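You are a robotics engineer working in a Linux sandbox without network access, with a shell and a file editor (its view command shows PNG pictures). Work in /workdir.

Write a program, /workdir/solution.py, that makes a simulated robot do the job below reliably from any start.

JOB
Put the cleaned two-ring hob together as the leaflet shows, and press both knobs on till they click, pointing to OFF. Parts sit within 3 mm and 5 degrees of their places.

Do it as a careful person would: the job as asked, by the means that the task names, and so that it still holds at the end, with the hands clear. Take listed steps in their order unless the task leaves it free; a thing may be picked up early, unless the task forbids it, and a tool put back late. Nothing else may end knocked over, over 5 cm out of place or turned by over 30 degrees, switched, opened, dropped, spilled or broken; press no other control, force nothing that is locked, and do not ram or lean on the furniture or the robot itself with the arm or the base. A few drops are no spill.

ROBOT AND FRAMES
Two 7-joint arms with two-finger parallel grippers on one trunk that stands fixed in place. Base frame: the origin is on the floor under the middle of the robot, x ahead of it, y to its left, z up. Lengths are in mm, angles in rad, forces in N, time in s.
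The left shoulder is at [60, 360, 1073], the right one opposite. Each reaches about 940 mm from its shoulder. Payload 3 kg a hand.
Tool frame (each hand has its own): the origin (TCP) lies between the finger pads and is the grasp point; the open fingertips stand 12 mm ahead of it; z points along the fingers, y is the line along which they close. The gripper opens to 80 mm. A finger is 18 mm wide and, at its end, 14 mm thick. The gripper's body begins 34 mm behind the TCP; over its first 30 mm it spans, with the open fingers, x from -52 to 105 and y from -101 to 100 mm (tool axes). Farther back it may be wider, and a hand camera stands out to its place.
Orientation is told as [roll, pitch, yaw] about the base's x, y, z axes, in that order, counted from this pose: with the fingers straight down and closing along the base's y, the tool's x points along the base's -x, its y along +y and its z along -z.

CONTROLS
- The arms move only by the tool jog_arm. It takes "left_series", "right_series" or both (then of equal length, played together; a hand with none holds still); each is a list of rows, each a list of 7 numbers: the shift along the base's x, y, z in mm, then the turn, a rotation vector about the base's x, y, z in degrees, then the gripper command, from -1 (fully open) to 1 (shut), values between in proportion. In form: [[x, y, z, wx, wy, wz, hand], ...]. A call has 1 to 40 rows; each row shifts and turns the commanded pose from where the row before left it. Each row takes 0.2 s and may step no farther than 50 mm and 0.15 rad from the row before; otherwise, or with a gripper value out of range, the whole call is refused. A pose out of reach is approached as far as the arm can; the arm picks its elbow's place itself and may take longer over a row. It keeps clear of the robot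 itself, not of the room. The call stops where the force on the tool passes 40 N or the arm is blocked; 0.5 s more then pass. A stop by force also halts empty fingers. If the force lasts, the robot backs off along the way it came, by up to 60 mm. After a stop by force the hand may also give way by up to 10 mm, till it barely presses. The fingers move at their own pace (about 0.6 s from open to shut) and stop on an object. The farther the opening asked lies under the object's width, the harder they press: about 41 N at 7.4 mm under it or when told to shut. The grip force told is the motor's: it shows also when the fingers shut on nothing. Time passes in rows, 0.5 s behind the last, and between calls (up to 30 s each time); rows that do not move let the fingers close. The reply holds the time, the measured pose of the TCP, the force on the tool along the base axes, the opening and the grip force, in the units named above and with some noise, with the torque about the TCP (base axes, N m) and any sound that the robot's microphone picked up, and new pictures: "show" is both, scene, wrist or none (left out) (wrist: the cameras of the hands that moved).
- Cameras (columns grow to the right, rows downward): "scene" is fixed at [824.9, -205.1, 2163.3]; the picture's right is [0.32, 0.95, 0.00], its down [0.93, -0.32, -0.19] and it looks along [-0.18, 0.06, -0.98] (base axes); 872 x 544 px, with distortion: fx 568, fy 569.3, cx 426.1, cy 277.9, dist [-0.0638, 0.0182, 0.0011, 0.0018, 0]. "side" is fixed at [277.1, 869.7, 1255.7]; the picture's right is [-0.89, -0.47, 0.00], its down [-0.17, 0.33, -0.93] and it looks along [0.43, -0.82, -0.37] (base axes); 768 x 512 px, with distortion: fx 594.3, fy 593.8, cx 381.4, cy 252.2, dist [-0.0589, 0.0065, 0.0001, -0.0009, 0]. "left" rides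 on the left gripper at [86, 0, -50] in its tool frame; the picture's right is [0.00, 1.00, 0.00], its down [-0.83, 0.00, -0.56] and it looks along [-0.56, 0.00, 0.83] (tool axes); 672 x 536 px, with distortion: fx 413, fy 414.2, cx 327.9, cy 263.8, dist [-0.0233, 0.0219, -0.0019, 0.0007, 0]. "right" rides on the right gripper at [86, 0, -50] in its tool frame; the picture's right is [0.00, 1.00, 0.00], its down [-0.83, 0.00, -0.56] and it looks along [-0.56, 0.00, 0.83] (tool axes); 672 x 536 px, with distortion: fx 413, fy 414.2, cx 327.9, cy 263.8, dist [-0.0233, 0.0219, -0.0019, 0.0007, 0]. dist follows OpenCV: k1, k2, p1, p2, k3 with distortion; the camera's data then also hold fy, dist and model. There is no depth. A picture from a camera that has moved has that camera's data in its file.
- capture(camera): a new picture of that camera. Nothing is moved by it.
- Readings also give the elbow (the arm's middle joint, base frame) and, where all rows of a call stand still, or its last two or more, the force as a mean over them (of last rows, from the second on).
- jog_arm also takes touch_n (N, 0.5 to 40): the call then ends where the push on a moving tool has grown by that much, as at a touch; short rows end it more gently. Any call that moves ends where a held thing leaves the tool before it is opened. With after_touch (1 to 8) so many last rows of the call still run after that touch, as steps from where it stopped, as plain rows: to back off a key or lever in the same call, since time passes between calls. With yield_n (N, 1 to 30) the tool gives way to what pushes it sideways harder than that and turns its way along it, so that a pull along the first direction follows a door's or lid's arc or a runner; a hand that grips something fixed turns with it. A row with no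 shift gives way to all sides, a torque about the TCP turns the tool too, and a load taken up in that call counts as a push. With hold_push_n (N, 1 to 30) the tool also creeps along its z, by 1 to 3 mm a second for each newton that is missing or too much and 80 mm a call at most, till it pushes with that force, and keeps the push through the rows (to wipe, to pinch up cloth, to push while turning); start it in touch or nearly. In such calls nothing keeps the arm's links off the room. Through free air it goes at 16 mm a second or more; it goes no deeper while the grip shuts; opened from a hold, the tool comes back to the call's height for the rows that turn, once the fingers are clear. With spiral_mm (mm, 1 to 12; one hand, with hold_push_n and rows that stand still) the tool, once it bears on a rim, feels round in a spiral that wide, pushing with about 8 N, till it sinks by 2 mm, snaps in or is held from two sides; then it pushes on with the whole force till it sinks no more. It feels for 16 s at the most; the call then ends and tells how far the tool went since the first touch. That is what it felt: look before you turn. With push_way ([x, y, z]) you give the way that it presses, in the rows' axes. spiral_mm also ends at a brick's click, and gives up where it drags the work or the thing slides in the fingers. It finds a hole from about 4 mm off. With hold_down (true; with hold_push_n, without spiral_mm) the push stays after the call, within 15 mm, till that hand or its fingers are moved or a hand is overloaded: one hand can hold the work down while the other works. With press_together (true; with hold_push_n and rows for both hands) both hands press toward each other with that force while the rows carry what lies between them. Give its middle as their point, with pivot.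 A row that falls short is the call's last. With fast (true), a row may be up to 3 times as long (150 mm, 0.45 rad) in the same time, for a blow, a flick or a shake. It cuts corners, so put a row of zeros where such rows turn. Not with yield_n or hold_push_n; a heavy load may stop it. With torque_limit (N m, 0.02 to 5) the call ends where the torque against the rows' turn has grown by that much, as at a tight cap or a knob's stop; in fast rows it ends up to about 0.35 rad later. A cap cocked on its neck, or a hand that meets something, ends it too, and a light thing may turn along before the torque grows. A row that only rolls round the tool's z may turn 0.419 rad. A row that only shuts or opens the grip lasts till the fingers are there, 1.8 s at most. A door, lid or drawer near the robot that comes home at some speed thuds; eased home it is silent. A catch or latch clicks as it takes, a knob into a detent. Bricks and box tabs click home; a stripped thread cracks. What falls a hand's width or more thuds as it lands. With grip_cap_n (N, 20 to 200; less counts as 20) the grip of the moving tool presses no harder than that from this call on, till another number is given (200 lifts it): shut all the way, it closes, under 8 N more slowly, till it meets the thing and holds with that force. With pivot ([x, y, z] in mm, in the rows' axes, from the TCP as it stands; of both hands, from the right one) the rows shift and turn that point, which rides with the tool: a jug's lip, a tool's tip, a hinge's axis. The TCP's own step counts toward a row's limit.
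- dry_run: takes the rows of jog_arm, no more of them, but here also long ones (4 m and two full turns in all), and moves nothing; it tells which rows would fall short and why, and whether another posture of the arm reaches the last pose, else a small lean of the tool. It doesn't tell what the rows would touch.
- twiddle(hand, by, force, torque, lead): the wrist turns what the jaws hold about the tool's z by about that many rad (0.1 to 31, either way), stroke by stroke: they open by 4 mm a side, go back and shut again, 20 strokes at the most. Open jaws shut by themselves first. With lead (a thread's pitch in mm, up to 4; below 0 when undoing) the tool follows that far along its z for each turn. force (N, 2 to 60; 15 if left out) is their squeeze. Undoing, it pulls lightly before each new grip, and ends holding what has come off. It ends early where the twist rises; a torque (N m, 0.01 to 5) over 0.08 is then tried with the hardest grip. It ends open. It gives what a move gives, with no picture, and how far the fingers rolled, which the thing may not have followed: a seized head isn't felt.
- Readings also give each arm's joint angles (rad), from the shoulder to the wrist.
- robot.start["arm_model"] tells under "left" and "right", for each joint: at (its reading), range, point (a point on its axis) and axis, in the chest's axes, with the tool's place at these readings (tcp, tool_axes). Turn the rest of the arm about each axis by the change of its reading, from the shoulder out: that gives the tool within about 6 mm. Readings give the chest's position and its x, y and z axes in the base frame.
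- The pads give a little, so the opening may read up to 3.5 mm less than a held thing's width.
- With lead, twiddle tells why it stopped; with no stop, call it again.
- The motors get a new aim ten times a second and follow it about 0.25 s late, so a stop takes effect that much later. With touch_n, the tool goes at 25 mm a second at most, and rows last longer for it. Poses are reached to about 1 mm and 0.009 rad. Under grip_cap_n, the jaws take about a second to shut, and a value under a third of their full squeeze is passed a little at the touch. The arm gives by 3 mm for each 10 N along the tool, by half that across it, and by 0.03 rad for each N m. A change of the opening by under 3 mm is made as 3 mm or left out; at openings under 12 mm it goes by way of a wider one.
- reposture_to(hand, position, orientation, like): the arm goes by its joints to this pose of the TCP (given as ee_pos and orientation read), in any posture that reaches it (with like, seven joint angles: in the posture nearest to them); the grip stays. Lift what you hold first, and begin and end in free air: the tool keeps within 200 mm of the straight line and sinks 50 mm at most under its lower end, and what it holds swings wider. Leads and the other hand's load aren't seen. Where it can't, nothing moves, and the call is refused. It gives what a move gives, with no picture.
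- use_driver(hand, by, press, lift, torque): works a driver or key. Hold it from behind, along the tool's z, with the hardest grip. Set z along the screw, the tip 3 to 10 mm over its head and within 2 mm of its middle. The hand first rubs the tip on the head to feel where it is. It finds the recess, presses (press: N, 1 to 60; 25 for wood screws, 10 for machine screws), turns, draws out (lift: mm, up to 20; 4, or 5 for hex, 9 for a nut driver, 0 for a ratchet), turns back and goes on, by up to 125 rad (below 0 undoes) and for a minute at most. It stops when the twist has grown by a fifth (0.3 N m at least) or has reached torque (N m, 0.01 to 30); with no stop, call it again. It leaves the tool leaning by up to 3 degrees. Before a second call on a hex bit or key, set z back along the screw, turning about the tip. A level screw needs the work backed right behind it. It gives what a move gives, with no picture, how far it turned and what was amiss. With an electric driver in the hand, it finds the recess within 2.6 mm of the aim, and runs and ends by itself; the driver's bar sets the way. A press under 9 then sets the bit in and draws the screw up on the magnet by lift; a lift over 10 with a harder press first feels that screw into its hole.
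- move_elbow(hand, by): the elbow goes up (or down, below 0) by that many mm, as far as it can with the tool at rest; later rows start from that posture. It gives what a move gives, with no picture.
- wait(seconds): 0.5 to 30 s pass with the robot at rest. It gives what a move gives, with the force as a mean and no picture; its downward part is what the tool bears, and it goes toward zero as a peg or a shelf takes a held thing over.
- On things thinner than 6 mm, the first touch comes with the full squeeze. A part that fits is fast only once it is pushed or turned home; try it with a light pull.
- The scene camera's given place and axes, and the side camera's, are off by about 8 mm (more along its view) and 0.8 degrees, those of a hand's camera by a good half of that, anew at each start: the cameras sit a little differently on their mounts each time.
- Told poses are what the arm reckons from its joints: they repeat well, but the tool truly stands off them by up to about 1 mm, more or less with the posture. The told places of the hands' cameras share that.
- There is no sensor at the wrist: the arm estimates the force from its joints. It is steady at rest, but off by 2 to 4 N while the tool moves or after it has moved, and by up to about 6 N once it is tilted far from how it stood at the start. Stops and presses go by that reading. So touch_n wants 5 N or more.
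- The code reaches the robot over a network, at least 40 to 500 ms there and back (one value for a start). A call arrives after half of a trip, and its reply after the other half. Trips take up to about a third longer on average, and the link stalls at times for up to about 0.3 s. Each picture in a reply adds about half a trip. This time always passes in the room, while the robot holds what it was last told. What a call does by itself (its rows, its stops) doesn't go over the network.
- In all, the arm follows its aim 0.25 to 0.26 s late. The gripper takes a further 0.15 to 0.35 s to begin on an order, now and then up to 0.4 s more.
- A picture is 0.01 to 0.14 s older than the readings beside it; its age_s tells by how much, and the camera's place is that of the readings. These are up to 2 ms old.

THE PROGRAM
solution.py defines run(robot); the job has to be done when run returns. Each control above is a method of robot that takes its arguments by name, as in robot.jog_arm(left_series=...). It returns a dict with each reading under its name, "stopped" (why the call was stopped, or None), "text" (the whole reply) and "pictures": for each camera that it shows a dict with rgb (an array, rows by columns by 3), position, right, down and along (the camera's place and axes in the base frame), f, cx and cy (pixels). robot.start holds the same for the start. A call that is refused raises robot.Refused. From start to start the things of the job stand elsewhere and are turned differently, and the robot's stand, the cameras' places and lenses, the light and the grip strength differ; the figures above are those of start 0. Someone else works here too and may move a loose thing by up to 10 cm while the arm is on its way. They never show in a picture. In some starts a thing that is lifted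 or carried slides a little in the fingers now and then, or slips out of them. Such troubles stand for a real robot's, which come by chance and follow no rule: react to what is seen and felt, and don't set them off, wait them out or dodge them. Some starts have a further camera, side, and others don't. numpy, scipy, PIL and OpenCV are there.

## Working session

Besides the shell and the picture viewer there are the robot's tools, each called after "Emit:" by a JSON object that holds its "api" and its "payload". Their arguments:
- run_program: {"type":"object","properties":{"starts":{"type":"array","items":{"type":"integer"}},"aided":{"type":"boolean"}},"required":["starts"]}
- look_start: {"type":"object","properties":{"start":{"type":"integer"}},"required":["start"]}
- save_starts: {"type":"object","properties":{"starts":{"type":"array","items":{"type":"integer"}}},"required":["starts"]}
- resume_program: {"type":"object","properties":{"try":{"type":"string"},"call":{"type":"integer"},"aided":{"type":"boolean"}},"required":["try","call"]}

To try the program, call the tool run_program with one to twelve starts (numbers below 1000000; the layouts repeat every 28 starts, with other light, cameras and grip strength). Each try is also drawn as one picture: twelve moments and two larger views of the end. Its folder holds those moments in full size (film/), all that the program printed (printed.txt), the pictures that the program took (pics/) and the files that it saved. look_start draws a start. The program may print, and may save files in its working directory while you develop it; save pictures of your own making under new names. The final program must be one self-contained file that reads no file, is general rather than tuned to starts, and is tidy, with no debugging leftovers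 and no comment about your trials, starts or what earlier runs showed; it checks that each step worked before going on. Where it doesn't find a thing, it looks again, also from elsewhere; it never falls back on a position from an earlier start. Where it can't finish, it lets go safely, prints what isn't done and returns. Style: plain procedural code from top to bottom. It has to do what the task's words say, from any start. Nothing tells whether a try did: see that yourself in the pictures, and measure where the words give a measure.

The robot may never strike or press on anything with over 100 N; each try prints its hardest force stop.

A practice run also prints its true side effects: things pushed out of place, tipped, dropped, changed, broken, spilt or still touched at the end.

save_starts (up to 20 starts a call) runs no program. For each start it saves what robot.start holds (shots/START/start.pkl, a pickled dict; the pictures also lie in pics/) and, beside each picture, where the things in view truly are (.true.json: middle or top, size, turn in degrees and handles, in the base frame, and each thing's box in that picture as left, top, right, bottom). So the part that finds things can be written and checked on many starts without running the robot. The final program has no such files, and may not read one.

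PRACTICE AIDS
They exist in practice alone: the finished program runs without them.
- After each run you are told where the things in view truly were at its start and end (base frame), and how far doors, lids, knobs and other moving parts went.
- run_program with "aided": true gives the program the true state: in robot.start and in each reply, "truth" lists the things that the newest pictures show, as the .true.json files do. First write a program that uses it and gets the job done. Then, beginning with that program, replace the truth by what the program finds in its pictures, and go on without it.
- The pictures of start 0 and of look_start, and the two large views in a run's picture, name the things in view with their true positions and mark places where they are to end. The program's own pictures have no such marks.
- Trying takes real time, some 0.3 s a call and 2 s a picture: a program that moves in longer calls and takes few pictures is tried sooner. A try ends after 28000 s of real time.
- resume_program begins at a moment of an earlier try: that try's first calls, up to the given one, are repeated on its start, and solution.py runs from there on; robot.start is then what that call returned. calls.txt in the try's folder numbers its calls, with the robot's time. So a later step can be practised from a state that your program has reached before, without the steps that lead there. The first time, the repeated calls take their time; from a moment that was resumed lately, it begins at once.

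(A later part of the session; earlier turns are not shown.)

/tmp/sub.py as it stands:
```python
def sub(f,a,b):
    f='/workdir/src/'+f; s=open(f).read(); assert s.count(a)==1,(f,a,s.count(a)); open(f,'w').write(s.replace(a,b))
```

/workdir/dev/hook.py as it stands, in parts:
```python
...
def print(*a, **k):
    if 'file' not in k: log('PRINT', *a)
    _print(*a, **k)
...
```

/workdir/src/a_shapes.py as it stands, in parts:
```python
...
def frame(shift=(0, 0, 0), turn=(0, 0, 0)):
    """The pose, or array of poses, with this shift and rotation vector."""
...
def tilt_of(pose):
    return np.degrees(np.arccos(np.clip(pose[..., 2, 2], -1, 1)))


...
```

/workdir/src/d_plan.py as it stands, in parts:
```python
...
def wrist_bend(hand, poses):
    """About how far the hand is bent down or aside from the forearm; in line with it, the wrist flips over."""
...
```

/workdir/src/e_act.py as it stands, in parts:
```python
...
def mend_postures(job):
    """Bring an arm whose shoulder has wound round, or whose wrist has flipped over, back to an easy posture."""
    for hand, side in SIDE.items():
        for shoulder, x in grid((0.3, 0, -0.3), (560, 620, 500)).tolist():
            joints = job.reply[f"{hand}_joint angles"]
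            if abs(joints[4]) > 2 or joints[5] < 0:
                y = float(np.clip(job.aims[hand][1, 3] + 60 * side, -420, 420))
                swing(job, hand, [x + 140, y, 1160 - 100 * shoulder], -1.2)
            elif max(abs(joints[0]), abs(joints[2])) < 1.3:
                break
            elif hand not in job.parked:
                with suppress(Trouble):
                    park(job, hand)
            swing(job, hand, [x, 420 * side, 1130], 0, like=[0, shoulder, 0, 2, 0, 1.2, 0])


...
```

Emit:
{"api": "run_program", "payload": {"starts": [92,120,148,89,90,93,94,96,106,109], "aided": true}}

```text
start 92: the program ran to its end; ended at 915 s after 345 calls; force stops 0; side effects: none; picture: runs/030_start92/film.png
truly, at the start (base frame, mm): large drip pan middle [852.0, 302.0, 832.0], turned -91.0 degrees; large burner head middle [574.0, -613.0, 836.0], turned 95.0 degrees; large flame ring middle [694.0, 454.0, 832.0], turned -91.0 degrees; large burner cap middle [843.0, 501.0, 830.0], turned 76.0 degrees; large pan support middle [655.0, 299.0, 861.0], turned -91.0 degrees; small drip pan middle [814.0, -446.0, 832.0], turned 90.0 degrees; small burner head middle [600.0, 447.0, 836.0], turned -51.0 degrees; small flame ring middle [894.0, -599.0, 832.0], turned 170.0 degrees; small burner cap middle [598.0, -698.0, 830.0], turned 2.0 degrees; small pan support middle [644.0, -450.0, 856.0], turned -90.0 degrees; wok ring middle [851.0, -725.0, 834.0], turned 85.0 degrees; two-ring hob knob middle [929.0, 521.0, 837.0], turned 17.0 degrees; two-ring hob knob middle [711.0, -746.0, 834.0], turned 47.0 degrees; leaflet middle [898.0, -80.0, 1090.0], turned -90.0 degrees; two-ring hob middle [701.0, -90.0, 875.0], turned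 -90.0 degrees; drying mat middle [752.0, 368.0, 821.0], turned -91.0 degrees
truly, at the end (base frame, mm): large drip pan middle [730.0, 50.0, 907.0], turned -150.0 degrees; large burner head middle [724.0, 50.0, 917.0], turned -91.0 degrees; large flame ring middle [729.0, 50.0, 931.0], turned -30.0 degrees; large burner cap middle [729.0, 49.0, 942.0], turned 76.0 degrees; large pan support middle [729.0, 49.0, 936.0], turned -90.0 degrees; small drip pan middle [730.0, -215.0, 907.0], turned 90.0 degrees; small burner head middle [724.0, -215.0, 917.0], turned -90.0 degrees; small flame ring middle [730.0, -214.0, 931.0], turned 167.0 degrees; small burner cap middle [730.0, -214.0, 942.0], turned 2.0 degrees; small pan support middle [729.0, -215.0, 931.0], turned -90.0 degrees; wok ring middle [730.0, 51.0, 976.0], turned 84.0 degrees; two-ring hob knob middle [601.0, -40.0, 915.0], turned -90.0 degrees; two-ring hob knob middle [601.0, -120.0, 915.0], turned -90.0 degrees; drying mat middle [752.0, 368.0, 821.0], turned -91.0 degrees; drying mat middle [750.0, -535.0, 821.0], turned -90.0 degrees
truly, parts that move: top left dish cupboard drawer slides from 0 (shut) to 308 (open) mm: 0 at the start, 0 to 0 on the way, 0 at the end; top right dish cupboard drawer slides from 0 (shut) to 308 (open) mm: 0 at the start, 0 to 0 on the way, 0 at the end; left dish cupboard door turns from 0 (shut) to 108 (open) degrees: 0 at the start, 0 to 0 on the way, 0 at the end
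small burner head: the small burner head has slipped out of the hand
The hob is put together.

start 120: the program ran to its end; ended at 806 s after 319 calls; force stops 0; side effects: none; picture: runs/030_start120/film.png
truly, at the start (base frame, mm): large drip pan middle [852.0, 302.0, 832.0], turned -91.0 degrees; large burner head middle [574.0, -613.0, 836.0], turned 95.0 degrees; large flame ring middle [694.0, 454.0, 832.0], turned -91.0 degrees; large burner cap middle [843.0, 501.0, 830.0], turned 76.0 degrees; large pan support middle [655.0, 299.0, 861.0], turned -91.0 degrees; small drip pan middle [814.0, -446.0, 832.0], turned 90.0 degrees; small burner head middle [600.0, 447.0, 836.0], turned -51.0 degrees; small flame ring middle [894.0, -599.0, 832.0], turned 170.0 degrees; small burner cap middle [598.0, -698.0, 830.0], turned 2.0 degrees; small pan support middle [644.0, -450.0, 856.0], turned -90.0 degrees; wok ring middle [851.0, -725.0, 834.0], turned 85.0 degrees; two-ring hob knob middle [929.0, 521.0, 837.0], turned 17.0 degrees; two-ring hob knob middle [711.0, -746.0, 834.0], turned 47.0 degrees; two-ring hob middle [701.0, -90.0, 875.0], turned -90.0 degrees; drying mat middle [752.0, 368.0, 821.0], turned -91.0 degrees
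truly, at the end (base frame, mm): large drip pan middle [730.0, 49.0, 907.0], turned -150.0 degrees; large burner head middle [724.0, 49.0, 917.0], turned -91.0 degrees; large flame ring middle [730.0, 50.0, 931.0], turned -61.0 degrees; large burner cap middle [729.0, 50.0, 942.0], turned 76.0 degrees; large pan support middle [729.0, 50.0, 936.0], turned 180.0 degrees; small drip pan middle [729.0, -216.0, 907.0], turned 90.0 degrees; small burner head middle [724.0, -215.0, 917.0], turned -90.0 degrees; small flame ring middle [729.0, -216.0, 931.0], turned 169.0 degrees; small burner cap middle [729.0, -215.0, 942.0], turned 2.0 degrees; small pan support middle [730.0, -214.0, 931.0], turned 0.0 degrees; wok ring middle [730.0, 51.0, 976.0], turned 85.0 degrees; two-ring hob knob middle [601.0, -40.0, 915.0], turned -90.0 degrees; two-ring hob knob middle [601.0, -120.0, 915.0], turned -91.0 degrees; drying mat middle [752.0, 368.0, 821.0], turned -91.0 degrees; drying mat middle [750.0, -535.0, 821.0], turned -90.0 degrees
truly, parts that move: top left dish cupboard drawer slides from 0 (shut) to 308 (open) mm: 0 at the start, 0 to 0 on the way, 0 at the end; top right dish cupboard drawer slides from 0 (shut) to 308 (open) mm: 0 at the start, 0 to 0 on the way, 0 at the end; left dish cupboard door turns from 0 (shut) to 108 (open) degrees: 0 at the start, 0 to 0 on the way, 0 at the end
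left knob: there was no room to grip the left knob
The hob is put together.

start 148: the program ran to its end; ended at 661 s after 316 calls; force stops 0; side effects: none; picture: runs/030_start148/film.png
truly, at the start (base frame, mm): large drip pan middle [852.0, 302.0, 832.0], turned -91.0 degrees; large burner head middle [574.0, -613.0, 836.0], turned 95.0 degrees; large flame ring middle [694.0, 454.0, 832.0], turned -91.0 degrees; large burner cap middle [843.0, 501.0, 830.0], turned 76.0 degrees; large pan support middle [655.0, 299.0, 861.0], turned -91.0 degrees; small drip pan middle [814.0, -446.0, 832.0], turned 90.0 degrees; small burner head middle [600.0, 447.0, 836.0], turned -51.0 degrees; small flame ring middle [894.0, -599.0, 832.0], turned 170.0 degrees; small burner cap middle [598.0, -698.0, 830.0], turned 2.0 degrees; small pan support middle [644.0, -450.0, 856.0], turned -90.0 degrees; wok ring middle [851.0, -725.0, 834.0], turned 85.0 degrees; two-ring hob knob middle [929.0, 521.0, 837.0], turned 17.0 degrees; two-ring hob knob middle [711.0, -746.0, 834.0], turned 47.0 degrees; drying mat middle [752.0, 368.0, 821.0], turned -91.0 degrees; two-ring hob middle [701.0, -90.0, 875.0], turned -90.0 degrees; leaflet middle [898.0, -80.0, 1090.0], turned -90.0 degrees
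truly, at the end (base frame, mm): large drip pan middle [730.0, 49.0, 907.0], turned -150.0 degrees; large burner head middle [724.0, 51.0, 917.0], turned -89.0 degrees; large flame ring middle [729.0, 50.0, 931.0], turned -61.0 degrees; large burner cap middle [730.0, 49.0, 942.0], turned 76.0 degrees; large pan support middle [729.0, 50.0, 936.0], turned -90.0 degrees; small drip pan middle [730.0, -214.0, 907.0], turned 90.0 degrees; small burner head middle [724.0, -215.0, 917.0], turned -90.0 degrees; small flame ring middle [729.0, -216.0, 931.0], turned 168.0 degrees; small burner cap middle [729.0, -215.0, 942.0], turned 2.0 degrees; small pan support middle [731.0, -215.0, 931.0], turned 0.0 degrees; wok ring middle [730.0, 51.0, 976.0], turned 85.0 degrees; two-ring hob knob middle [601.0, -40.0, 915.0], turned -90.0 degrees; two-ring hob knob middle [601.0, -120.0, 915.0], turned -90.0 degrees; drying mat middle [752.0, 368.0, 821.0], turned -91.0 degrees; drying mat middle [750.0, -535.0, 821.0], turned -90.0 degrees
truly, parts that move: top left dish cupboard drawer slides from 0 (shut) to 308 (open) mm: 0 at the start, 0 to 0 on the way, 0 at the end; top right dish cupboard drawer slides from 0 (shut) to 308 (open) mm: 0 at the start, 0 to 0 on the way, 0 at the end; left dish cupboard door turns from 0 (shut) to 108 (open) degrees: 0 at the start, 0 to 0 on the way, 0 at the end
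The hob is put together.

start 89: the program ran to its end; ended at 786 s after 326 calls; force stops 0; side effects: none; picture: runs/030_start89/film.png
truly, at the start (base frame, mm): large drip pan middle [842.0, 303.0, 832.0], turned -92.0 degrees; large burner head middle [549.0, -626.0, 837.0], turned 14.0 degrees; large flame ring middle [688.0, 460.0, 832.0], turned -92.0 degrees; large burner cap middle [783.0, 456.0, 830.0], turned -92.0 degrees; large pan support middle [645.0, 307.0, 861.0], turned -92.0 degrees; small drip pan middle [831.0, -455.0, 832.0], turned -90.0 degrees; small burner head middle [590.0, 488.0, 836.0], turned 57.0 degrees; small flame ring middle [650.0, -787.0, 829.0], turned -165.0 degrees; small burner cap middle [715.0, -710.0, 829.0], turned 17.0 degrees; small pan support middle [644.0, -450.0, 856.0], turned -90.0 degrees; wok ring middle [866.0, -721.0, 834.0], turned 26.0 degrees; two-ring hob knob middle [913.0, 523.0, 837.0], turned -158.0 degrees; two-ring hob knob middle [705.0, -605.0, 837.0], turned 139.0 degrees; drying mat middle [744.0, 373.0, 821.0], turned -92.0 degrees; leaflet middle [898.0, -80.0, 1090.0], turned -90.0 degrees; two-ring hob middle [701.0, -90.0, 875.0], turned -90.0 degrees
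truly, at the end (base frame, mm): large drip pan middle [730.0, 50.0, 907.0], turned -153.0 degrees; large burner head middle [724.0, 50.0, 917.0], turned -90.0 degrees; large flame ring middle [730.0, 49.0, 931.0], turned -32.0 degrees; large burner cap middle [729.0, 49.0, 942.0], turned -100.0 degrees; large pan support middle [729.0, 50.0, 936.0], turned 180.0 degrees; small drip pan middle [729.0, -215.0, 907.0], turned -72.0 degrees; small burner head middle [725.0, -215.0, 917.0], turned -90.0 degrees; small flame ring middle [729.0, -214.0, 931.0], turned -165.0 degrees; small burner cap middle [730.0, -215.0, 942.0], turned -1.0 degrees; small pan support middle [729.0, -216.0, 931.0], turned -90.0 degrees; wok ring middle [729.0, 51.0, 976.0], turned 28.0 degrees; two-ring hob knob middle [601.0, -40.0, 915.0], turned -90.0 degrees; two-ring hob knob middle [601.0, -120.0, 915.0], turned -91.0 degrees; drying mat middle [744.0, 373.0, 821.0], turned -92.0 degrees; drying mat middle [750.0, -534.0, 821.0], turned -90.0 degrees
truly, parts that move: top left dish cupboard drawer slides from 0 (shut) to 308 (open) mm: 0 at the start, 0 to 0 on the way, 0 at the end; top right dish cupboard drawer slides from 0 (shut) to 308 (open) mm: 0 at the start, 0 to 0 on the way, 0 at the end; left dish cupboard door turns from 0 (shut) to 108 (open) degrees: 0 at the start, 0 to 0 on the way, 0 at the end; right dish cupboard door turns from 0 (shut) to 108 (open) degrees: 0 at the start, 0 to 0 on the way, 0 at the end
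small drip pan: the small drip pan has slipped out of the hand
small burner cap: the small burner cap has slipped out of the hand
The hob is put together.

start 90: the program ran to its end; ended at 778 s after 314 calls; force stops 0; side effects: none; picture: runs/030_start90/film.png
truly, at the start (base frame, mm): large drip pan middle [854.0, 315.0, 832.0], turned -90.0 degrees; large burner head middle [578.0, -578.0, 836.0], turned -95.0 degrees; large flame ring middle [695.0, 466.0, 832.0], turned -90.0 degrees; large burner cap middle [777.0, 519.0, 830.0], turned -25.0 degrees; large pan support middle [657.0, 311.0, 861.0], turned -90.0 degrees; small drip pan middle [831.0, -455.0, 832.0], turned -90.0 degrees; small burner head middle [591.0, 461.0, 836.0], turned 136.0 degrees; small flame ring middle [725.0, -642.0, 832.0], turned -156.0 degrees; small burner cap middle [637.0, -775.0, 827.0], turned -126.0 degrees; small pan support middle [644.0, -450.0, 856.0], turned -90.0 degrees; wok ring middle [859.0, -643.0, 835.0], turned 156.0 degrees; two-ring hob knob middle [918.0, 504.0, 837.0], turned 9.0 degrees; two-ring hob knob middle [656.0, -694.0, 837.0], turned -116.0 degrees; leaflet middle [898.0, -80.0, 1090.0], turned -90.0 degrees; two-ring hob middle [701.0, -90.0, 875.0], turned -90.0 degrees; drying mat middle [754.0, 381.0, 821.0], turned -90.0 degrees
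truly, at the end (base frame, mm): large drip pan middle [729.0, 50.0, 907.0], turned -120.0 degrees; large burner head middle [724.0, 50.0, 917.0], turned -90.0 degrees; large flame ring middle [730.0, 50.0, 931.0], turned -60.0 degrees; large burner cap middle [730.0, 49.0, 942.0], turned -25.0 degrees; large pan support middle [730.0, 50.0, 936.0], turned -90.0 degrees; small drip pan middle [729.0, -215.0, 907.0], turned -45.0 degrees; small burner head middle [724.0, -214.0, 917.0], turned -90.0 degrees; small flame ring middle [730.0, -215.0, 931.0], turned -157.0 degrees; small burner cap middle [729.0, -215.0, 942.0], turned -126.0 degrees; small pan support middle [729.0, -216.0, 931.0], turned -90.0 degrees; wok ring middle [729.0, 50.0, 976.0], turned 156.0 degrees; two-ring hob knob middle [601.0, -40.0, 915.0], turned -90.0 degrees; two-ring hob knob middle [601.0, -120.0, 915.0], turned -90.0 degrees; drying mat middle [754.0, 381.0, 821.0], turned -90.0 degrees; drying mat middle [750.0, -535.0, 821.0], turned -90.0 degrees
truly, parts that move: top left dish cupboard drawer slides from 0 (shut) to 308 (open) mm: 0 at the start, 0 to 0 on the way, 0 at the end; top right dish cupboard drawer slides from 0 (shut) to 308 (open) mm: 0 at the start, 0 to 0 on the way, 0 at the end; left dish cupboard door turns from 0 (shut) to 108 (open) degrees: 0 at the start, 0 to 0 on the way, 0 at the end; right dish cupboard door turns from 0 (shut) to 108 (open) degrees: 0 at the start, 0 to 0 on the way, 0 at the end
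small burner head: the small burner head has slipped out of the hand
The hob is put together.

start 93: the program ran to its end; ended at 724 s after 312 calls; force stops 0; side effects: none; picture: runs/030_start93/film.png
truly, at the start (base frame, mm): large drip pan middle [851.0, 255.0, 832.0], turned -90.0 degrees; large burner head middle [565.0, -628.0, 836.0], turned -168.0 degrees; large flame ring middle [909.0, 389.0, 832.0], turned 90.0 degrees; large burner cap middle [786.0, 405.0, 830.0], turned -90.0 degrees; large pan support middle [654.0, 250.0, 861.0], turned -90.0 degrees; small drip pan middle [831.0, -505.0, 832.0], turned -90.0 degrees; small burner head middle [613.0, 415.0, 836.0], turned -72.0 degrees; small flame ring middle [688.0, -619.0, 832.0], turned 95.0 degrees; small burner cap middle [636.0, -742.0, 830.0], turned -55.0 degrees; small pan support middle [644.0, -500.0, 856.0], turned -90.0 degrees; wok ring middle [881.0, -690.0, 835.0], turned 91.0 degrees; two-ring hob knob middle [921.0, 478.0, 837.0], turned 160.0 degrees; two-ring hob knob middle [654.0, -827.0, 834.0], turned 2.0 degrees; leaflet middle [898.0, -130.0, 1090.0], turned -90.0 degrees; two-ring hob middle [701.0, -140.0, 875.0], turned -90.0 degrees; drying mat middle [750.0, 320.0, 821.0], turned -90.0 degrees
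truly, at the end (base frame, mm): large drip pan middle [729.0, 0.0, 907.0], turned -150.0 degrees; large burner head middle [724.0, 0.0, 917.0], turned -90.0 degrees; large flame ring middle [729.0, 0.0, 931.0], turned 94.0 degrees; large burner cap middle [729.0, 0.0, 942.0], turned -90.0 degrees; large pan support middle [729.0, 1.0, 936.0], turned 180.0 degrees; small drip pan middle [730.0, -266.0, 907.0], turned -45.0 degrees; small burner head middle [725.0, -265.0, 917.0], turned -90.0 degrees; small flame ring middle [730.0, -265.0, 931.0], turned -23.0 degrees; small burner cap middle [730.0, -265.0, 942.0], turned -56.0 degrees; small pan support middle [729.0, -265.0, 931.0], turned 0.0 degrees; wok ring middle [730.0, 1.0, 976.0], turned 92.0 degrees; two-ring hob knob middle [601.0, -90.0, 915.0], turned -90.0 degrees; two-ring hob knob middle [601.0, -170.0, 915.0], turned -90.0 degrees; drying mat middle [751.0, 319.0, 821.0], turned -90.0 degrees; drying mat middle [750.0, -585.0, 821.0], turned -90.0 degrees; two-ring hob middle [701.0, -140.0, 875.0], turned -90.0 degrees
truly, parts that move: top left dish cupboard drawer slides from 0 (shut) to 308 (open) mm: 0 at the start, 0 to 0 on the way, 0 at the end; top right dish cupboard drawer slides from 0 (shut) to 308 (open) mm: 0 at the start, 0 to 0 on the way, 0 at the end; right dish cupboard door turns from 0 (shut) to 108 (open) degrees: 0 at the start, 0 to 0 on the way, 0 at the end
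left knob: the left knob has slipped out of the hand
The hob is put together.

start 94: the program ran to its end; ended at 775 s after 346 calls; force stops 0; side effects: none; picture: runs/030_start94/film.png
truly, at the start (base frame, mm): large drip pan middle [851.0, 205.0, 832.0], turned -90.0 degrees; large burner head middle [599.0, -705.0, 836.0], turned -51.0 degrees; large flame ring middle [685.0, 408.0, 832.0], turned -85.0 degrees; large burner cap middle [775.0, 408.0, 830.0], turned 13.0 degrees; large pan support middle [654.0, 200.0, 861.0], turned -90.0 degrees; small drip pan middle [834.0, -564.0, 832.0], turned -91.0 degrees; small burner head middle [601.0, 389.0, 836.0], turned 92.0 degrees; small flame ring middle [742.0, -683.0, 832.0], turned 2.0 degrees; small burner cap middle [743.0, -849.0, 827.0], turned -61.0 degrees; small pan support middle [647.0, -557.0, 856.0], turned -91.0 degrees; wok ring middle [863.0, -725.0, 835.0], turned -1.0 degrees; two-ring hob knob middle [923.0, 428.0, 837.0], turned 170.0 degrees; two-ring hob knob middle [613.0, -858.0, 834.0], turned -159.0 degrees; two-ring hob middle [701.0, -190.0, 875.0], turned -90.0 degrees; drying mat middle [750.0, 270.0, 821.0], turned -90.0 degrees; leaflet middle [898.0, -180.0, 1090.0], turned -90.0 degrees
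truly, at the end (base frame, mm): large drip pan middle [730.0, -50.0, 907.0], turned -149.0 degrees; large burner head middle [725.0, -50.0, 917.0], turned -90.0 degrees; large flame ring middle [730.0, -50.0, 931.0], turned -102.0 degrees; large burner cap middle [730.0, -50.0, 942.0], turned 13.0 degrees; large pan support middle [730.0, -50.0, 936.0], turned 180.0 degrees; small drip pan middle [729.0, -315.0, 907.0], turned -46.0 degrees; small burner head middle [725.0, -314.0, 917.0], turned -90.0 degrees; small flame ring middle [729.0, -315.0, 931.0], turned 1.0 degrees; small burner cap middle [728.0, -315.0, 942.0], turned -31.0 degrees; small pan support middle [730.0, -315.0, 931.0], turned 0.0 degrees; wok ring middle [729.0, -49.0, 976.0], turned -76.0 degrees; two-ring hob knob middle [601.0, -140.0, 915.0], turned -90.0 degrees; two-ring hob knob middle [601.0, -220.0, 915.0], turned -90.0 degrees; two-ring hob middle [701.0, -190.0, 875.0], turned -90.0 degrees; drying mat middle [751.0, 270.0, 821.0], turned -90.0 degrees; drying mat middle [752.0, -643.0, 821.0], turned -91.0 degrees
truly, parts that move: top left dish cupboard drawer slides from 0 (shut) to 308 (open) mm: 0 at the start, 0 to 0 on the way, 0 at the end; top right dish cupboard drawer slides from 0 (shut) to 308 (open) mm: 0 at the start, 0 to 0 on the way, 0 at the end; right dish cupboard door turns from 0 (shut) to 108 (open) degrees: 0 at the start, 0 to 0 on the way, 0 at the end
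large flame ring: the left hand did not get where it was to go (out of reach)
large flame ring: the large flame ring has slipped out of the hand
small flame ring: the small flame ring has slipped out of the hand
The hob is put together.

start 96: the program ran to its end; ended at 638 s after 298 calls; force stops 0; side effects: none; picture: runs/030_start96/film.png
truly, at the start (base frame, mm): large drip pan middle [851.0, 305.0, 832.0], turned -90.0 degrees; large burner head middle [654.0, -660.0, 836.0], turned -110.0 degrees; large flame ring middle [695.0, 508.0, 832.0], turned -156.0 degrees; large burner cap middle [846.0, 500.0, 830.0], turned 89.0 degrees; large pan support middle [654.0, 300.0, 861.0], turned -90.0 degrees; small drip pan middle [831.0, -455.0, 832.0], turned -90.0 degrees; small burner head middle [597.0, 447.0, 836.0], turned -50.0 degrees; small flame ring middle [729.0, -573.0, 832.0], turned -60.0 degrees; small burner cap middle [660.0, -778.0, 827.0], turned 58.0 degrees; small pan support middle [644.0, -450.0, 856.0], turned -90.0 degrees; wok ring middle [869.0, -620.0, 835.0], turned -83.0 degrees; two-ring hob knob middle [917.0, 428.0, 837.0], turned -74.0 degrees; two-ring hob knob middle [737.0, -771.0, 834.0], turned -96.0 degrees; two-ring hob middle [701.0, -90.0, 875.0], turned -90.0 degrees; leaflet middle [898.0, -80.0, 1090.0], turned -90.0 degrees; drying mat middle [750.0, 370.0, 821.0], turned -90.0 degrees
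truly, at the end (base frame, mm): large drip pan middle [729.0, 50.0, 907.0], turned -150.0 degrees; large burner head middle [724.0, 50.0, 917.0], turned -90.0 degrees; large flame ring middle [729.0, 50.0, 931.0], turned -156.0 degrees; large burner cap middle [729.0, 50.0, 942.0], turned 89.0 degrees; large pan support middle [729.0, 50.0, 936.0], turned -90.0 degrees; small drip pan middle [729.0, -215.0, 907.0], turned -46.0 degrees; small burner head middle [725.0, -215.0, 917.0], turned -90.0 degrees; small flame ring middle [730.0, -215.0, 931.0], turned -45.0 degrees; small burner cap middle [729.0, -216.0, 942.0], turned 58.0 degrees; small pan support middle [730.0, -216.0, 931.0], turned 90.0 degrees; wok ring middle [729.0, 51.0, 976.0], turned -83.0 degrees; two-ring hob knob middle [601.0, -40.0, 915.0], turned -90.0 degrees; two-ring hob knob middle [601.0, -120.0, 915.0], turned -90.0 degrees; drying mat middle [751.0, 370.0, 821.0], turned -90.0 degrees; drying mat middle [750.0, -535.0, 821.0], turned -90.0 degrees
truly, parts that move: top left dish cupboard drawer slides from 0 (shut) to 308 (open) mm: 0 at the start, 0 to 0 on the way, 0 at the end; top right dish cupboard drawer slides from 0 (shut) to 308 (open) mm: 0 at the start, 0 to 0 on the way, 0 at the end; left dish cupboard door turns from 0 (shut) to 108 (open) degrees: 0 at the start, 0 to 0 on the way, 0 at the end; right dish cupboard door turns from 0 (shut) to 108 (open) degrees: 0 at the start, 0 to 0 on the way, 0 at the end
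The hob is put together.

start 106: the program ran to its end; ended at 727 s after 356 calls; force stops 0; side effects: none; picture: runs/030_start106/film.png
truly, at the start (base frame, mm): large drip pan middle [851.0, 305.0, 832.0], turned -90.0 degrees; large burner head middle [867.0, -751.0, 833.0], turned -16.0 degrees; large flame ring middle [691.0, 455.0, 832.0], turned -90.0 degrees; large burner cap middle [914.0, 485.0, 830.0], turned 101.0 degrees; large pan support middle [654.0, 300.0, 861.0], turned -90.0 degrees; small drip pan middle [831.0, -455.0, 832.0], turned -90.0 degrees; small burner head middle [578.0, 476.0, 836.0], turned -77.0 degrees; small flame ring middle [555.0, -588.0, 832.0], turned -2.0 degrees; small burner cap middle [728.0, -584.0, 830.0], turned 49.0 degrees; small pan support middle [644.0, -450.0, 856.0], turned -90.0 degrees; wok ring middle [861.0, -615.0, 835.0], turned 0.0 degrees; two-ring hob knob middle [794.0, 524.0, 837.0], turned -158.0 degrees; two-ring hob knob middle [704.0, -793.0, 834.0], turned 143.0 degrees; two-ring hob middle [701.0, -90.0, 875.0], turned -90.0 degrees; drying mat middle [750.0, 370.0, 821.0], turned -90.0 degrees; leaflet middle [898.0, -80.0, 1090.0], turned -90.0 degrees
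truly, at the end (base frame, mm): large drip pan middle [730.0, 50.0, 907.0], turned -150.0 degrees; large burner head middle [723.0, 50.0, 917.0], turned -90.0 degrees; large flame ring middle [729.0, 49.0, 931.0], turned -66.0 degrees; large burner cap middle [729.0, 50.0, 942.0], turned 84.0 degrees; large pan support middle [729.0, 49.0, 936.0], turned 180.0 degrees; small drip pan middle [729.0, -215.0, 907.0], turned -45.0 degrees; small burner head middle [724.0, -215.0, 917.0], turned -89.0 degrees; small flame ring middle [729.0, -215.0, 931.0], turned -2.0 degrees; small burner cap middle [730.0, -215.0, 942.0], turned 64.0 degrees; small pan support middle [729.0, -216.0, 931.0], turned -90.0 degrees; wok ring middle [730.0, 49.0, 976.0], turned 90.0 degrees; two-ring hob knob middle [601.0, -40.0, 915.0], turned -90.0 degrees; two-ring hob knob middle [601.0, -120.0, 915.0], turned -90.0 degrees; drying mat middle [750.0, 370.0, 821.0], turned -90.0 degrees; drying mat middle [750.0, -535.0, 821.0], turned -90.0 degrees
truly, parts that move: top left dish cupboard drawer slides from 0 (shut) to 308 (open) mm: 0 at the start, 0 to 0 on the way, 0 at the end; top right dish cupboard drawer slides from 0 (shut) to 308 (open) mm: 0 at the start, 0 to 0 on the way, 0 at the end; left dish cupboard door turns from 0 (shut) to 108 (open) degrees: 0 at the start, 0 to 0 on the way, 0 at the end; right dish cupboard door turns from 0 (shut) to 108 (open) degrees: 0 at the start, 0 to 0 on the way, 0 at the end
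right knob: the right knob has slipped out of the hand
right knob: the right knob has slipped out of the hand
The hob is put together.

start 109: the program ran to its end; ended at 675 s after 308 calls; force stops 0; side effects: none; picture: runs/030_start109/film.png
truly, at the start (base frame, mm): large drip pan middle [851.0, 305.0, 832.0], turned -90.0 degrees; large burner head middle [705.0, -770.0, 833.0], turned -82.0 degrees; large flame ring middle [731.0, 484.0, 832.0], turned -172.0 degrees; large burner cap middle [826.0, 515.0, 830.0], turned -29.0 degrees; large pan support middle [654.0, 300.0, 861.0], turned -90.0 degrees; small drip pan middle [831.0, -455.0, 832.0], turned -90.0 degrees; small burner head middle [578.0, 471.0, 836.0], turned -38.0 degrees; small flame ring middle [684.0, -619.0, 832.0], turned 179.0 degrees; small burner cap middle [604.0, -578.0, 830.0], turned 18.0 degrees; small pan support middle [644.0, -450.0, 856.0], turned -90.0 degrees; wok ring middle [861.0, -615.0, 835.0], turned 0.0 degrees; two-ring hob knob middle [921.0, 503.0, 837.0], turned 48.0 degrees; two-ring hob knob middle [827.0, -739.0, 834.0], turned -155.0 degrees; leaflet middle [898.0, -80.0, 1090.0], turned -90.0 degrees; two-ring hob middle [701.0, -90.0, 875.0], turned -90.0 degrees; drying mat middle [750.0, 370.0, 821.0], turned -90.0 degrees
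truly, at the end (base frame, mm): large drip pan middle [729.0, 50.0, 907.0], turned -122.0 degrees; large burner head middle [725.0, 50.0, 917.0], turned -90.0 degrees; large flame ring middle [730.0, 49.0, 931.0], turned -172.0 degrees; large burner cap middle [730.0, 50.0, 942.0], turned -29.0 degrees; large pan support middle [729.0, 50.0, 936.0], turned -90.0 degrees; small drip pan middle [730.0, -214.0, 907.0], turned -46.0 degrees; small burner head middle [725.0, -215.0, 917.0], turned -90.0 degrees; small flame ring middle [729.0, -214.0, 931.0], turned -151.0 degrees; small burner cap middle [729.0, -215.0, 942.0], turned -27.0 degrees; small pan support middle [729.0, -215.0, 931.0], turned -90.0 degrees; wok ring middle [729.0, 51.0, 976.0], turned 89.0 degrees; two-ring hob knob middle [601.0, -40.0, 915.0], turned -91.0 degrees; two-ring hob knob middle [601.0, -120.0, 915.0], turned -90.0 degrees; drying mat middle [750.0, 370.0, 821.0], turned -90.0 degrees; drying mat middle [751.0, -535.0, 821.0], turned -90.0 degrees
truly, parts that move: top left dish cupboard drawer slides from 0 (shut) to 308 (open) mm: 0 at the start, 0 to 0 on the way, 0 at the end; top right dish cupboard drawer slides from 0 (shut) to 308 (open) mm: 0 at the start, 0 to 0 on the way, 0 at the end; left dish cupboard door turns from 0 (shut) to 108 (open) degrees: 0 at the start, 0 to 0 on the way, 0 at the end
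The hob is put together.
```

```bash
cd /workdir; export OMP_NUM_THREADS=1; grep VERDICT runs/030*/log.txt | grep -v ok; cat > /tmp/t.py <<'EOF'
exec(open('/workdir/dev/h.py').read())
rows=[]
for f in sorted(glob.glob('/workdir/runs/030*/joints.txt')):
    A=np.loadtxt(f)
    for a in A:
        h='left' if a[1] else 'right'; P=frame(a[2:5],np.degrees(Rotation.from_euler('xyz',a[5:8]).as_rotvec())); q=a[8:15]
        rows.append((int(f.split('start')[1].split('/')[0]),a[0],a[1],wrist_bend(h,P),np.degrees(q[5]*np.cos(q[4])),np.degrees(q[5]*np.sin(q[4])),*q,*a[2:5],tilt_of(P)))
R=np.array(rows); np.set_printoptions(precision=1)
m=(R[:,3]<25)|(R[:,4]<15)
print(m.sum(),len(R))
last=None
for r in R[m]:
    if last is None or r[1]-last[1]>4 or r[0]!=last[0] or abs(r[3]-last[3])>5: print(r)
    last=r
print('max abs',abs(R[:,6:13]).max(0),'min',R[:,6:13].min(0))
print((abs(R[:,6])>1.3).mean(),(abs(R[:,8])>1.3).mean(),(abs(R[:,6])>2).mean(),(abs(R[:,8])>2).mean())
EOF
python3 /tmp/t.py; grep -c reposture runs/030*/log.txt;  awk '/^== large flame ring/,/^== small flame/' runs/030_start94/log.txt | cut -c1-420 | head -14;  awk '/^== left knob/,/^== right knob/' runs/030_start120/log.txt | cut -c1-220 | head -10
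```

```text
69 2380
[ 106.    71.     0.    24.5   25.9    4.7   -0.5    1.2    0.     0.8    0.2    0.5   -0.3  863.2 -749.5  871.6   36. ]
[109.  238.    1.   24.4  23.9  16.1   0.    1.1  -0.3   1.    0.6   0.5  -0.4 917.  500.1 874.7  31.7]
[109.  278.    0.   21.8  22.3   3.4   1.    0.5  -0.3   1.9   0.1   0.4   0.1 593.3 100.2 930.5  21.5]
[120.  270.    1.   23.7  23.7  13.5  -0.    1.2  -0.2   0.9   0.5   0.5  -0.4 926.2 520.8 868.6  34. ]
[148.  263.    1.   22.9  22.4  15.5  -0.    1.2  -0.3   0.9   0.6   0.5  -0.5 929.1 520.9 875.5  35.2]
[  89.    83.     0.    19.5   20.6   11.    -0.4    0.3   -0.1    2.3    0.5    0.4   -3.1  542.1 -622.5  880.7   14.5]
[ 89.  283.    1.   23.   26.7 -13.    1.3   0.4  -0.7   2.2  -0.5   0.5   1.5 591.3  68.1 930.5  29.2]
[ 90.  262.    1.   23.   24.5   6.   -0.2   1.1   0.    1.    0.2   0.4  -0.5 918.7 505.  874.8  33.6]
[  92.   122.     0.    23.8   23.1   35.2    1.     0.5   -0.7    1.9    1.     0.7   -1.8  681.6 -127.4  955.4   25.4]
[ 92.  289.    1.   22.   18.3  26.3   0.1   1.2  -0.5   0.9   1.    0.6  -0.7 926.  522.4 874.1  35.7]
[ 93.  256.    1.   19.6  19.7   9.7   0.    1.1  -0.3   1.1   0.5   0.4  -0.3 919.5 477.4 874.5  34.5]
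[ 94.  277.    1.   24.2  24.5  10.4   0.1   1.1  -0.3   1.1   0.4   0.5  -0.2 923.2 428.1 874.7  31.4]
[ 96.  238.    1.   22.4  22.9  10.9   0.2   1.1  -0.4   1.1   0.4   0.4  -0.  916.  425.9 873.5  31.8]
max abs [2.9 1.4 2.4 2.5 1.4 1.8 3.2] min [-0.9 -1.4 -2.4  0.7 -1.4  0.3 -3.2]
0.03235294117647059 0.012605042016806723 0.011764705882352941 0.008823529411764706
runs/030_start106/log.txt:0
runs/030_start109/log.txt:0
runs/030_start120/log.txt:1
runs/030_start148/log.txt:1
runs/030_start89/log.txt:1
runs/030_start90/log.txt:1
runs/030_start92/log.txt:2
runs/030_start93/log.txt:1
runs/030_start94/log.txt:2
runs/030_start96/log.txt:2
== large flame ring call 121 t 290.1 cpu 49
   pick plan ('left', '(687.3,407.7,841.1 y-0.0 t0.4)', 59, 'seat', 'reach 543')
   look v36 q0.79 (686.0,407.4,822.6 y-0.0 t0.5) moved [-1.3 -0.2  2.2]  ERR [-0.1 -0.5 -0.2] dyaw 0 ttilt 0
   pick plan ('left', '(685.8,407.6,843.3 y-0.0 t0.5)', 59, 'seat', 'reach 539')
      #126 l {'touch_n': 8} [686.  407.7 843.1] F [-0.5, -0.2, 2.2] gap 80.0  []
   hold v37 q0.76 gap 59.3 (685.6,407.6,848.0 y-0.0 t0.6) change [0.1 0.1 0.7] [ 0.4 -0.4 -0. ]  ERR [0.5 0.6 0.2] dyaw 0 ttilt 0
      SHORT #130 left goal (728.9,-50.0,961.6 y30.0 t0.6) now (742.8,53.2,954.1 y23.2 t0.4) q [2.857, -1.401, -1.581, 1.169, -1.408, 1.621, 1.295] elbow [382.0, 368.1, 1124.8] reach 703 ['left hand out of reach, approached as far as the arm can: row 24 (row 24: joint 1 at its end (1 is at the shoulder); short by 5.0 mm and 0.0 rad)', "left joints allow a turn about the tool's z of: [4.887, -0.698]"]
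PRINT large flame ring: the left hand did not get where it was to go (out of reach)
      SHORT #131 left goal (742.8,53.2,979.1 y23.2 t0.4) now (743.0,54.2,964.2 y23.2 t0.6) q [2.857, -1.36, -1.614, 1.164, -1.356, 1.606, 1.285] elbow [380.1, 368.0, 1135.9] reach 669 ['left hand out of reach, approached as far as the arm can: row 2 (row 2: joint 1 at its end (1 is at the shoulder); short by 7.0 mm and 0.0 rad)', "left joints allow a turn about the tool's z of: [4.887, -0.698]"]
      #134 reposture_to {'hand': 'left', 'position': [560.0, 420, 1130], 'orientation': [0, 0, 0], 'like': [0, 0.3, 0, 2, 0, 1.2, 0]} None
   hold v38 q0.75 gap 59.3 (560.2,420.3,1109.5 y0.3 t0.4) change [-0.1 -0.1 -0.1] [-0.1  0.2 -0. ]  ERR [ 0.2  0.2 -0.3] dyaw 0 ttilt 1
      #136 l {} [788.6 175.9 879.9] F [0.3, -1.2, -0.5] gap 8.6 stopped in row 33 (left hand): the held thing left the tool; the commanded pose is now the measured one []
      #137 wait {'seconds': 1} None
PRINT large flame ring: the large flame ring has slipped out of the hand
== left knob call 261 t 659.8 cpu 65
   pick plan None
   pick plan None
PRINT left knob: there was no room to grip the left knob
  find_again left knob (931.5,519.5,820.8 y98.0 t3.7)
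   look v70 q0.86 (929.3,521.1,823.1 y107.6 t0.9) moved [-0.3  0.   1.4]  ERR [ 0.2 -0.1  0.5] dyaw 1 ttilt 0
  found (929.3,521.1,823.1 y107.6 t0.9) pics 69 70 cpu 1
   pick plan ('left', '(925.4,520.7,841.4 y2.4 t33.2)', 35, 'set down', 'reach 702')
   look v71 q0.77 (929.6,521.3,821.8 y107.5 t2.3) moved [ 0.4  0.2 -1.3]  ERR [ 1.2  0.2 -0.9] dyaw 0 ttilt 0
   pick plan ('left', '(926.2,521.0,840.3 y2.3 t33.8)', 35, 'set down', 'reach 702')
```

```bash
cd /workdir; export OMP_NUM_THREADS=1; cat > /tmp/t.py <<'EOF'
import numpy as np,glob
np.set_printoptions(precision=2,suppress=True,linewidth=200)
for f in sorted(glob.glob('/workdir/runs/030*/joints.txt')):
    A=np.loadtxt(f)
    for h in (0,1):
        B=A[A[:,1]==h]; bad=(np.maximum(abs(B[:,8]),abs(B[:,10]))>1.3)
        for i in np.flatnonzero(bad[1:]&~bad[:-1])+1:
            print(f.split('/')[3],'hand',h)
            j=i
            while j<len(B) and bad[j]: j+=1
            for k in sorted({max(i-2,0),i-1,i,j-1}): b=B[k]; print('   ',int(b[0]),b[2:5].round(),b[8:11])
EOF
python3 /tmp/t.py
```

```text
030_start120 hand 0
    148 [ 892. -600.  843.] [-0.02  1.23 -0.48]
    149 [ 891. -599.  868.] [ 0.01  1.19 -0.53]
    151 [618.  35. 949.] [ 1.3   0.59 -0.73]
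    158 [606. 134. 946.] [ 1.44  0.79 -0.79]
030_start148 hand 0
    149 [ 891. -599.  868.] [-0.03  1.17 -0.44]
    151 [617.  37. 948.] [ 1.24  0.56 -0.65]
    152 [617. 133. 931.] [ 1.34  0.78 -0.69]
    158 [606. 136. 949.] [ 1.39  0.75 -0.72]
030_start89 hand 0
    169 [ 742. -219.  987.] [ 0.68  0.62 -0.6 ]
    171 [ 500. -420. 1090.] [ 0.7  -0.46 -0.76]
    189 [ 716. -712.  874.] [ 2.08 -1.12 -2.24]
    200 [ 800. -541.  930.] [ 2.4  -1.07 -2.26]
030_start90 hand 1
    152 [ 730.   52. 1006.] [ 0.92  0.81 -0.76]
    154 [ 500.  420. 1089.] [ 0.98 -0.62 -0.97]
    174 [780. 518. 874.] [ 2.35 -1.03 -2.29]
    188 [ 500.  421. 1089.] [ 1.5  -1.37 -1.09]
030_start92 hand 0
    134 [647. -67. 942.] [ 1.18  0.88 -0.91]
    135 [647. -67. 951.] [ 1.18  0.87 -0.91]
    136 [648. -80. 957.] [ 1.36  0.81 -1.15]
    141 [648. -80. 947.] [ 1.37  0.82 -1.14]
030_start92 hand 0
    149 [ 729. -215.  973.] [ 1.04  0.85 -1.11]
    150 [ 734. -215.  974.] [ 1.02  0.87 -1.1 ]
    152 [ 500. -420. 1090.] [ 1.84  0.66 -2.13]
030_start92 hand 1
    294 [925. 522. 866.] [ 0.11  1.26 -0.57]
    296 [629.  41. 959.] [ 1.27  0.6  -0.87]
    297 [ 590. -260.  929.] [ 1.51  1.12 -0.92]
    304 [ 500.  421. 1090.] [ 2.23  0.43 -2.43]
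030_start93 hand 0
    295 [ 654. -826.  847.] [-0.3   1.01 -0.55]
    296 [ 654. -827.  871.] [-0.3   0.97 -0.56]
    298 [ 601. -169.  950.] [ 1.35  0.44 -1.05]
    301 [ 601. -170.  935.] [ 1.31  0.46 -1.02]
030_start93 hand 0
    303 [ 601. -170.  927.] [ 1.29  0.48 -0.99]
    304 [ 601. -170.  927.] [ 1.29  0.47 -0.99]
    305 [ 601. -168.  942.] [ 1.31  0.44 -1.02]
    306 [ 601. -168.  958.] [ 1.33  0.41 -1.04]
030_start94 hand 1
    104 [623.  30. 962.] [ 1.13  0.54 -0.71]
    105 [ 500.  420. 1089.] [ 0.94 -0.59 -0.95]
    123 [687. 407. 875.] [ 2.28 -0.73 -2.26]
    133 [ 499.  420. 1089.] [ 1.45 -1.28 -1.1 ]
030_start94 hand 1
    281 [922. 427. 841.] [ 0.08  1.18 -0.26]
    282 [922. 428. 865.] [ 0.09  1.12 -0.27]
    284 [590. -32. 930.] [ 1.4   0.57 -0.73]
    290 [579. -39. 952.] [ 1.43  0.53 -0.74]
030_start96 hand 0
    281 [ 736. -771.  846.] [-0.2   1.21 -0.71]
    282 [ 736. -771.  872.] [-0.2   1.17 -0.72]
    284 [ 600. -119.  949.] [ 1.32  0.44 -0.95]
    286 [ 600. -119.  942.] [ 1.31  0.45 -0.94]
030_start96 hand 0
    289 [ 600. -120.  926.] [ 1.28  0.48 -0.91]
    290 [ 600. -120.  926.] [ 1.28  0.47 -0.91]
    291 [ 600. -119.  943.] [ 1.3   0.44 -0.93]
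    292 [ 600. -118.  957.] [ 1.32  0.41 -0.95]
030_start96 hand 1
    246 [914. 426. 876.] [ 0.22  1.11 -0.45]
    248 [ 599. -166.  955.] [ 1.27  0.7  -0.55]
    249 [ 590. -200.  940.] [ 1.33  0.79 -0.59]
    255 [ 577. -199.  956.] [ 1.36  0.73 -0.6 ]
```

```bash
cd /workdir; export OMP_NUM_THREADS=1; cat > /tmp/e1.py <<'EOF'
exec(open('/tmp/sub.py').read())
sub('e_act.py','''            elif max(abs(joints[0]), abs(joints[2])) < 1.3:
''','''            elif max(abs(joints[0]), abs(joints[2])) < (1.7 if joints[1] > 0.2 else 0.55):
''')
EOF
python3 /tmp/e1.py; awk '/^== small drip pan/,/^== large burner head/' runs/030_start89/log.txt | cut -c1-190 | grep -v "pick plan" | head -30; awk '/^== right knob/,/^VERD/' runs/030_start106/log.txt | cut -c1-190 | grep -v "pick plan"
```

```text
== small drip pan call 51 t 146.0 cpu 41
   look v19 q0.85 (831.0,-455.0,823.4 y-0.0 t0.2) moved [-0.6  0.5  0.5]  ERR [-0.   0.   0.1] dyaw 0 ttilt 0
      #56 r {'touch_n': 8} [ 813.7 -520.9  842.8] F [0.6, -1.1, 2.6] gap 23.5  []
      #58 r {} [ 812.9 -521.9  866.1] F [0.8, -1.3, 0.0] gap 0.0 stopped in row 4 (right hand): the held thing left the tool; the commanded pose is now the measured one []
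      #59 wait {'seconds': 1} None
PRINT small drip pan: the small drip pan has slipped out of the hand
  find_again small drip pan (830.2,-457.3,840.4 y-0.1 t6.1)
   look v21 q0.88 (829.9,-451.6,823.4 y-0.0 t0.3) moved [0.1 0.5 0. ]  ERR [-0.1  0.4  0.1] dyaw 0 ttilt 0
  found (829.9,-451.6,823.4 y-0.0 t0.3) pics 20 21 cpu 1
   look v22 q0.85 (829.7,-452.0,823.3 y-0.0 t0.2) moved [-0.3 -0.4 -0.1]  ERR [-0.4 -0.  -0. ] dyaw 0 ttilt 0
      #70 r {'touch_n': 8} [ 812.1 -518.3  842.8] F [2.1, 0.8, 3.2] gap 23.8  []
   hold v23 q0.70 gap 1.1 (828.1,-454.4,841.2 y0.2 t5.6) change [-0.9 -0.3  0.8] [ 0.7 -0.4  0.3]  ERR [ 0.3 -0.5 -0.1] dyaw 0 ttilt 6
   hold v24 q0.75 gap 1.1 (728.3,-215.2,940.1 y15.0 t0.3) change [ 0.1 -0.  -0.2] [-0.1  0.1 -0. ]  ERR [ 0.4 -0.2 -0.2] dyaw 0 ttilt 0
      #77 r {'touch_n': 6} [ 729.7 -283.5  917.1] F [0.8, -1.8, 1.6] gap 1.1 stopped in row 21 (right hand): the force on the tool changed by as much as was asked; the commanded pose now  []
   lowered to (729.2,-283.6,916.9 y-0.3 t24.3) miss [0.5 0.1 0.2] reach 582
   look v25 q0.91 (729.3,-214.3,898.3 y15.1 t0.4) moved [0.2 0.8 0.1]  ERR [ 0.3  0.7 -0.1] dyaw 0 ttilt 0
   seat True (0.6,0.8,0.0 y15.1 t0.4)
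== large burner head call 82 t 215.5 cpu 45
== right knob call 288 t 600.3 cpu 67
   look v75 q0.79 (704.4,-792.4,820.8 y-127.1 t1.1) moved [ 0.4 -0.3 -1. ]  ERR [0.6 0.7 1.1] dyaw -0 ttilt 0
      #293 r {'touch_n': 8} [ 705.2 -792.5  847.2] F [-1.8, 1.6, -2.4] gap 34.3  []
   hold v76 q0.71 gap 11.5 (704.2,-792.6,846.1 y-127.8 t0.7) change [0.6 0.1 0.3] [-0.1  0.4 -0.7]  ERR [0.3 0.5 1.5] dyaw -1 ttilt 0
      #297 r {} [ 663.9 -529.1  861.4] F [0.1, 0.0, -2.0] gap 0.0 stopped in row 14 (right hand): the held thing left the tool; the commanded pose is now the measured one []
      #298 wait {'seconds': 1} None
PRINT right knob: the right knob has slipped out of the hand
  find_again right knob (663.9,-529.7,835.7 y-78.0 t0.7)
   look v78 q0.80 (673.0,-595.9,821.9 y-85.7 t0.7) moved [-1.7  0.8  0.1]  ERR [ 1.1  1.  -0.7] dyaw 0 ttilt 0
  found (673.0,-595.9,821.9 y-85.7 t0.7) pics 77 78 cpu 1
   look v79 q0.86 (672.3,-595.9,823.2 y-87.8 t0.8) moved [-0.8 -0.   1.3]  ERR [0.4 0.9 0.5] dyaw -2 ttilt 0
      #310 r {'touch_n': 8} [ 672.4 -595.7  849.7] F [1.2, 0.0, -1.9] gap 34.0  []
   hold v80 q0.80 gap 11.5 (672.5,-595.8,848.8 y-88.0 t0.4) change [0.2 0.2 0.3] [ 0.7 -0.4  0.2]  ERR [0.5 1.1 0.2] dyaw 0 ttilt 0
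      #314 r {} [ 637.4 -361.4  945.4] F [1.5, -0.2, -1.6] gap 0.0 stopped in row 16 (right hand): the held thing left the tool; the commanded pose is now the measured one []
      #315 wait {'seconds': 1} None
PRINT right knob: the right knob has slipped out of the hand
  find_again right knob (637.8,-361.2,919.6 y-44.9 t0.6)
   look v82 q0.80 (645.1,-406.8,823.0 y-49.2 t0.8) moved [-2.3  1.4  4. ]  ERR [-0.   1.   0.4] dyaw 2 ttilt 0
  found (645.1,-406.8,823.0 y-49.2 t0.8) pics 81 82 cpu 1
   look v83 q0.81 (644.8,-407.1,823.7 y-53.7 t0.7) moved [-0.3 -0.4  0.7]  ERR [-0.2  1.   1.1] dyaw -3 ttilt 0
      #327 r {'touch_n': 8} [ 645.  -407.4  842.3] F [1.0, 1.5, -2.0] gap 56.6  []
   hold v84 q0.80 gap 35.0 (644.8,-407.3,848.9 y-53.6 t0.5) change [ 0.7 -0.4  0.3] [1.3 0.2 0. ]  ERR [0.7 0.7 1.2] dyaw -3 ttilt 0
   put plan: set down (593.9,-259.2,898.5 y-0.0 t0.0) hand (593.9,-259.1,916.7 y134.9 t7.0)
   hold v85 q0.75 gap 35.0 (594.2,-259.7,912.4 y0.6 t0.3) change [ 0.4 -0.6  0.6] [0.1 0.4 1. ]  ERR [0.2 0.3 1.8] dyaw -1 ttilt 1
   put plan: set down (593.9,-259.2,898.5 y-0.0 t0.0) hand (593.4,-258.5,916.1 y133.9 t6.7)
      #334 r {'touch_n': 6} [ 593.7 -258.3  917.3] F [0.6, 0.7, 0.6] gap 35.0 stopped in row 6 (right hand): the force on the tool changed by as much as was asked; the commanded pose now l [
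   lowered to (593.4,-258.5,916.1 y133.9 t6.7) miss [0.3 0.2 1.2] reach 474
   look v86 q0.89 (593.5,-258.2,898.7 y1.2 t0.6) moved [-0.7  0.8 -1. ]  ERR [0.6 0.9 1. ] dyaw -1 ttilt 0
      #341 r {'touch_n': 8} [ 593.3 -257.7  924.3] F [0.5, 0.6, -0.6] gap 33.8  []
   hold v87 q0.82 gap 11.5 (592.9,-258.0,923.9 y1.1 t0.1) change [0.  0.  0.4] [ 0.3 -0.5 -0.3]  ERR [-0.1  1.   1.3] dyaw 0 ttilt 0
   hold v88 q0.81 gap 11.5 (600.9,-118.1,923.2 y-0.4 t0.0) change [-0.  0.  0.] [-0.  -0.1 -0.2]  ERR [-0.1  0.9  0.6] dyaw -0 ttilt 0
      #348 r {'touch_n': 6} [ 601.1 -118.8  927.7] F [-0.2, 0.9, -1.3] gap 11.5 stopped in row 11 (right hand): the force on the tool changed by as much as was asked; the commanded pose now 
   lowered to (601.3,-118.2,926.1 y0.5 t0.6) miss [-0.2 -0.6  1.6] reach 511
      #349 r {'hold_push_n': 24} [ 600.9 -119.   926.5] F [-10.3, -4.4, 23.1] gap 11.5  ['heard: snap']
      SHORT #351 right goal (600.9,-119.0,951.5 y0.5 t0.2) now (601.0,-119.1,939.1 y0.5 t0.5) q [0.429, 0.295, -0.012, 2.035, 0.005, 0.82, 0.407] elbow [215.9, -290.2, 1351.0] reach 512 ["ri
   look v89 q0.87 (601.0,-119.5,900.6 y0.2 t0.5) moved [ 0.2 -0.5 -0.3]  ERR [-0.1  0.6 -0. ] dyaw 0 ttilt 0
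   seat True (-0.1,-1.2,0.1 y0.2 t0.5)
PRINT The hob is put together.
VERDICT ok
```

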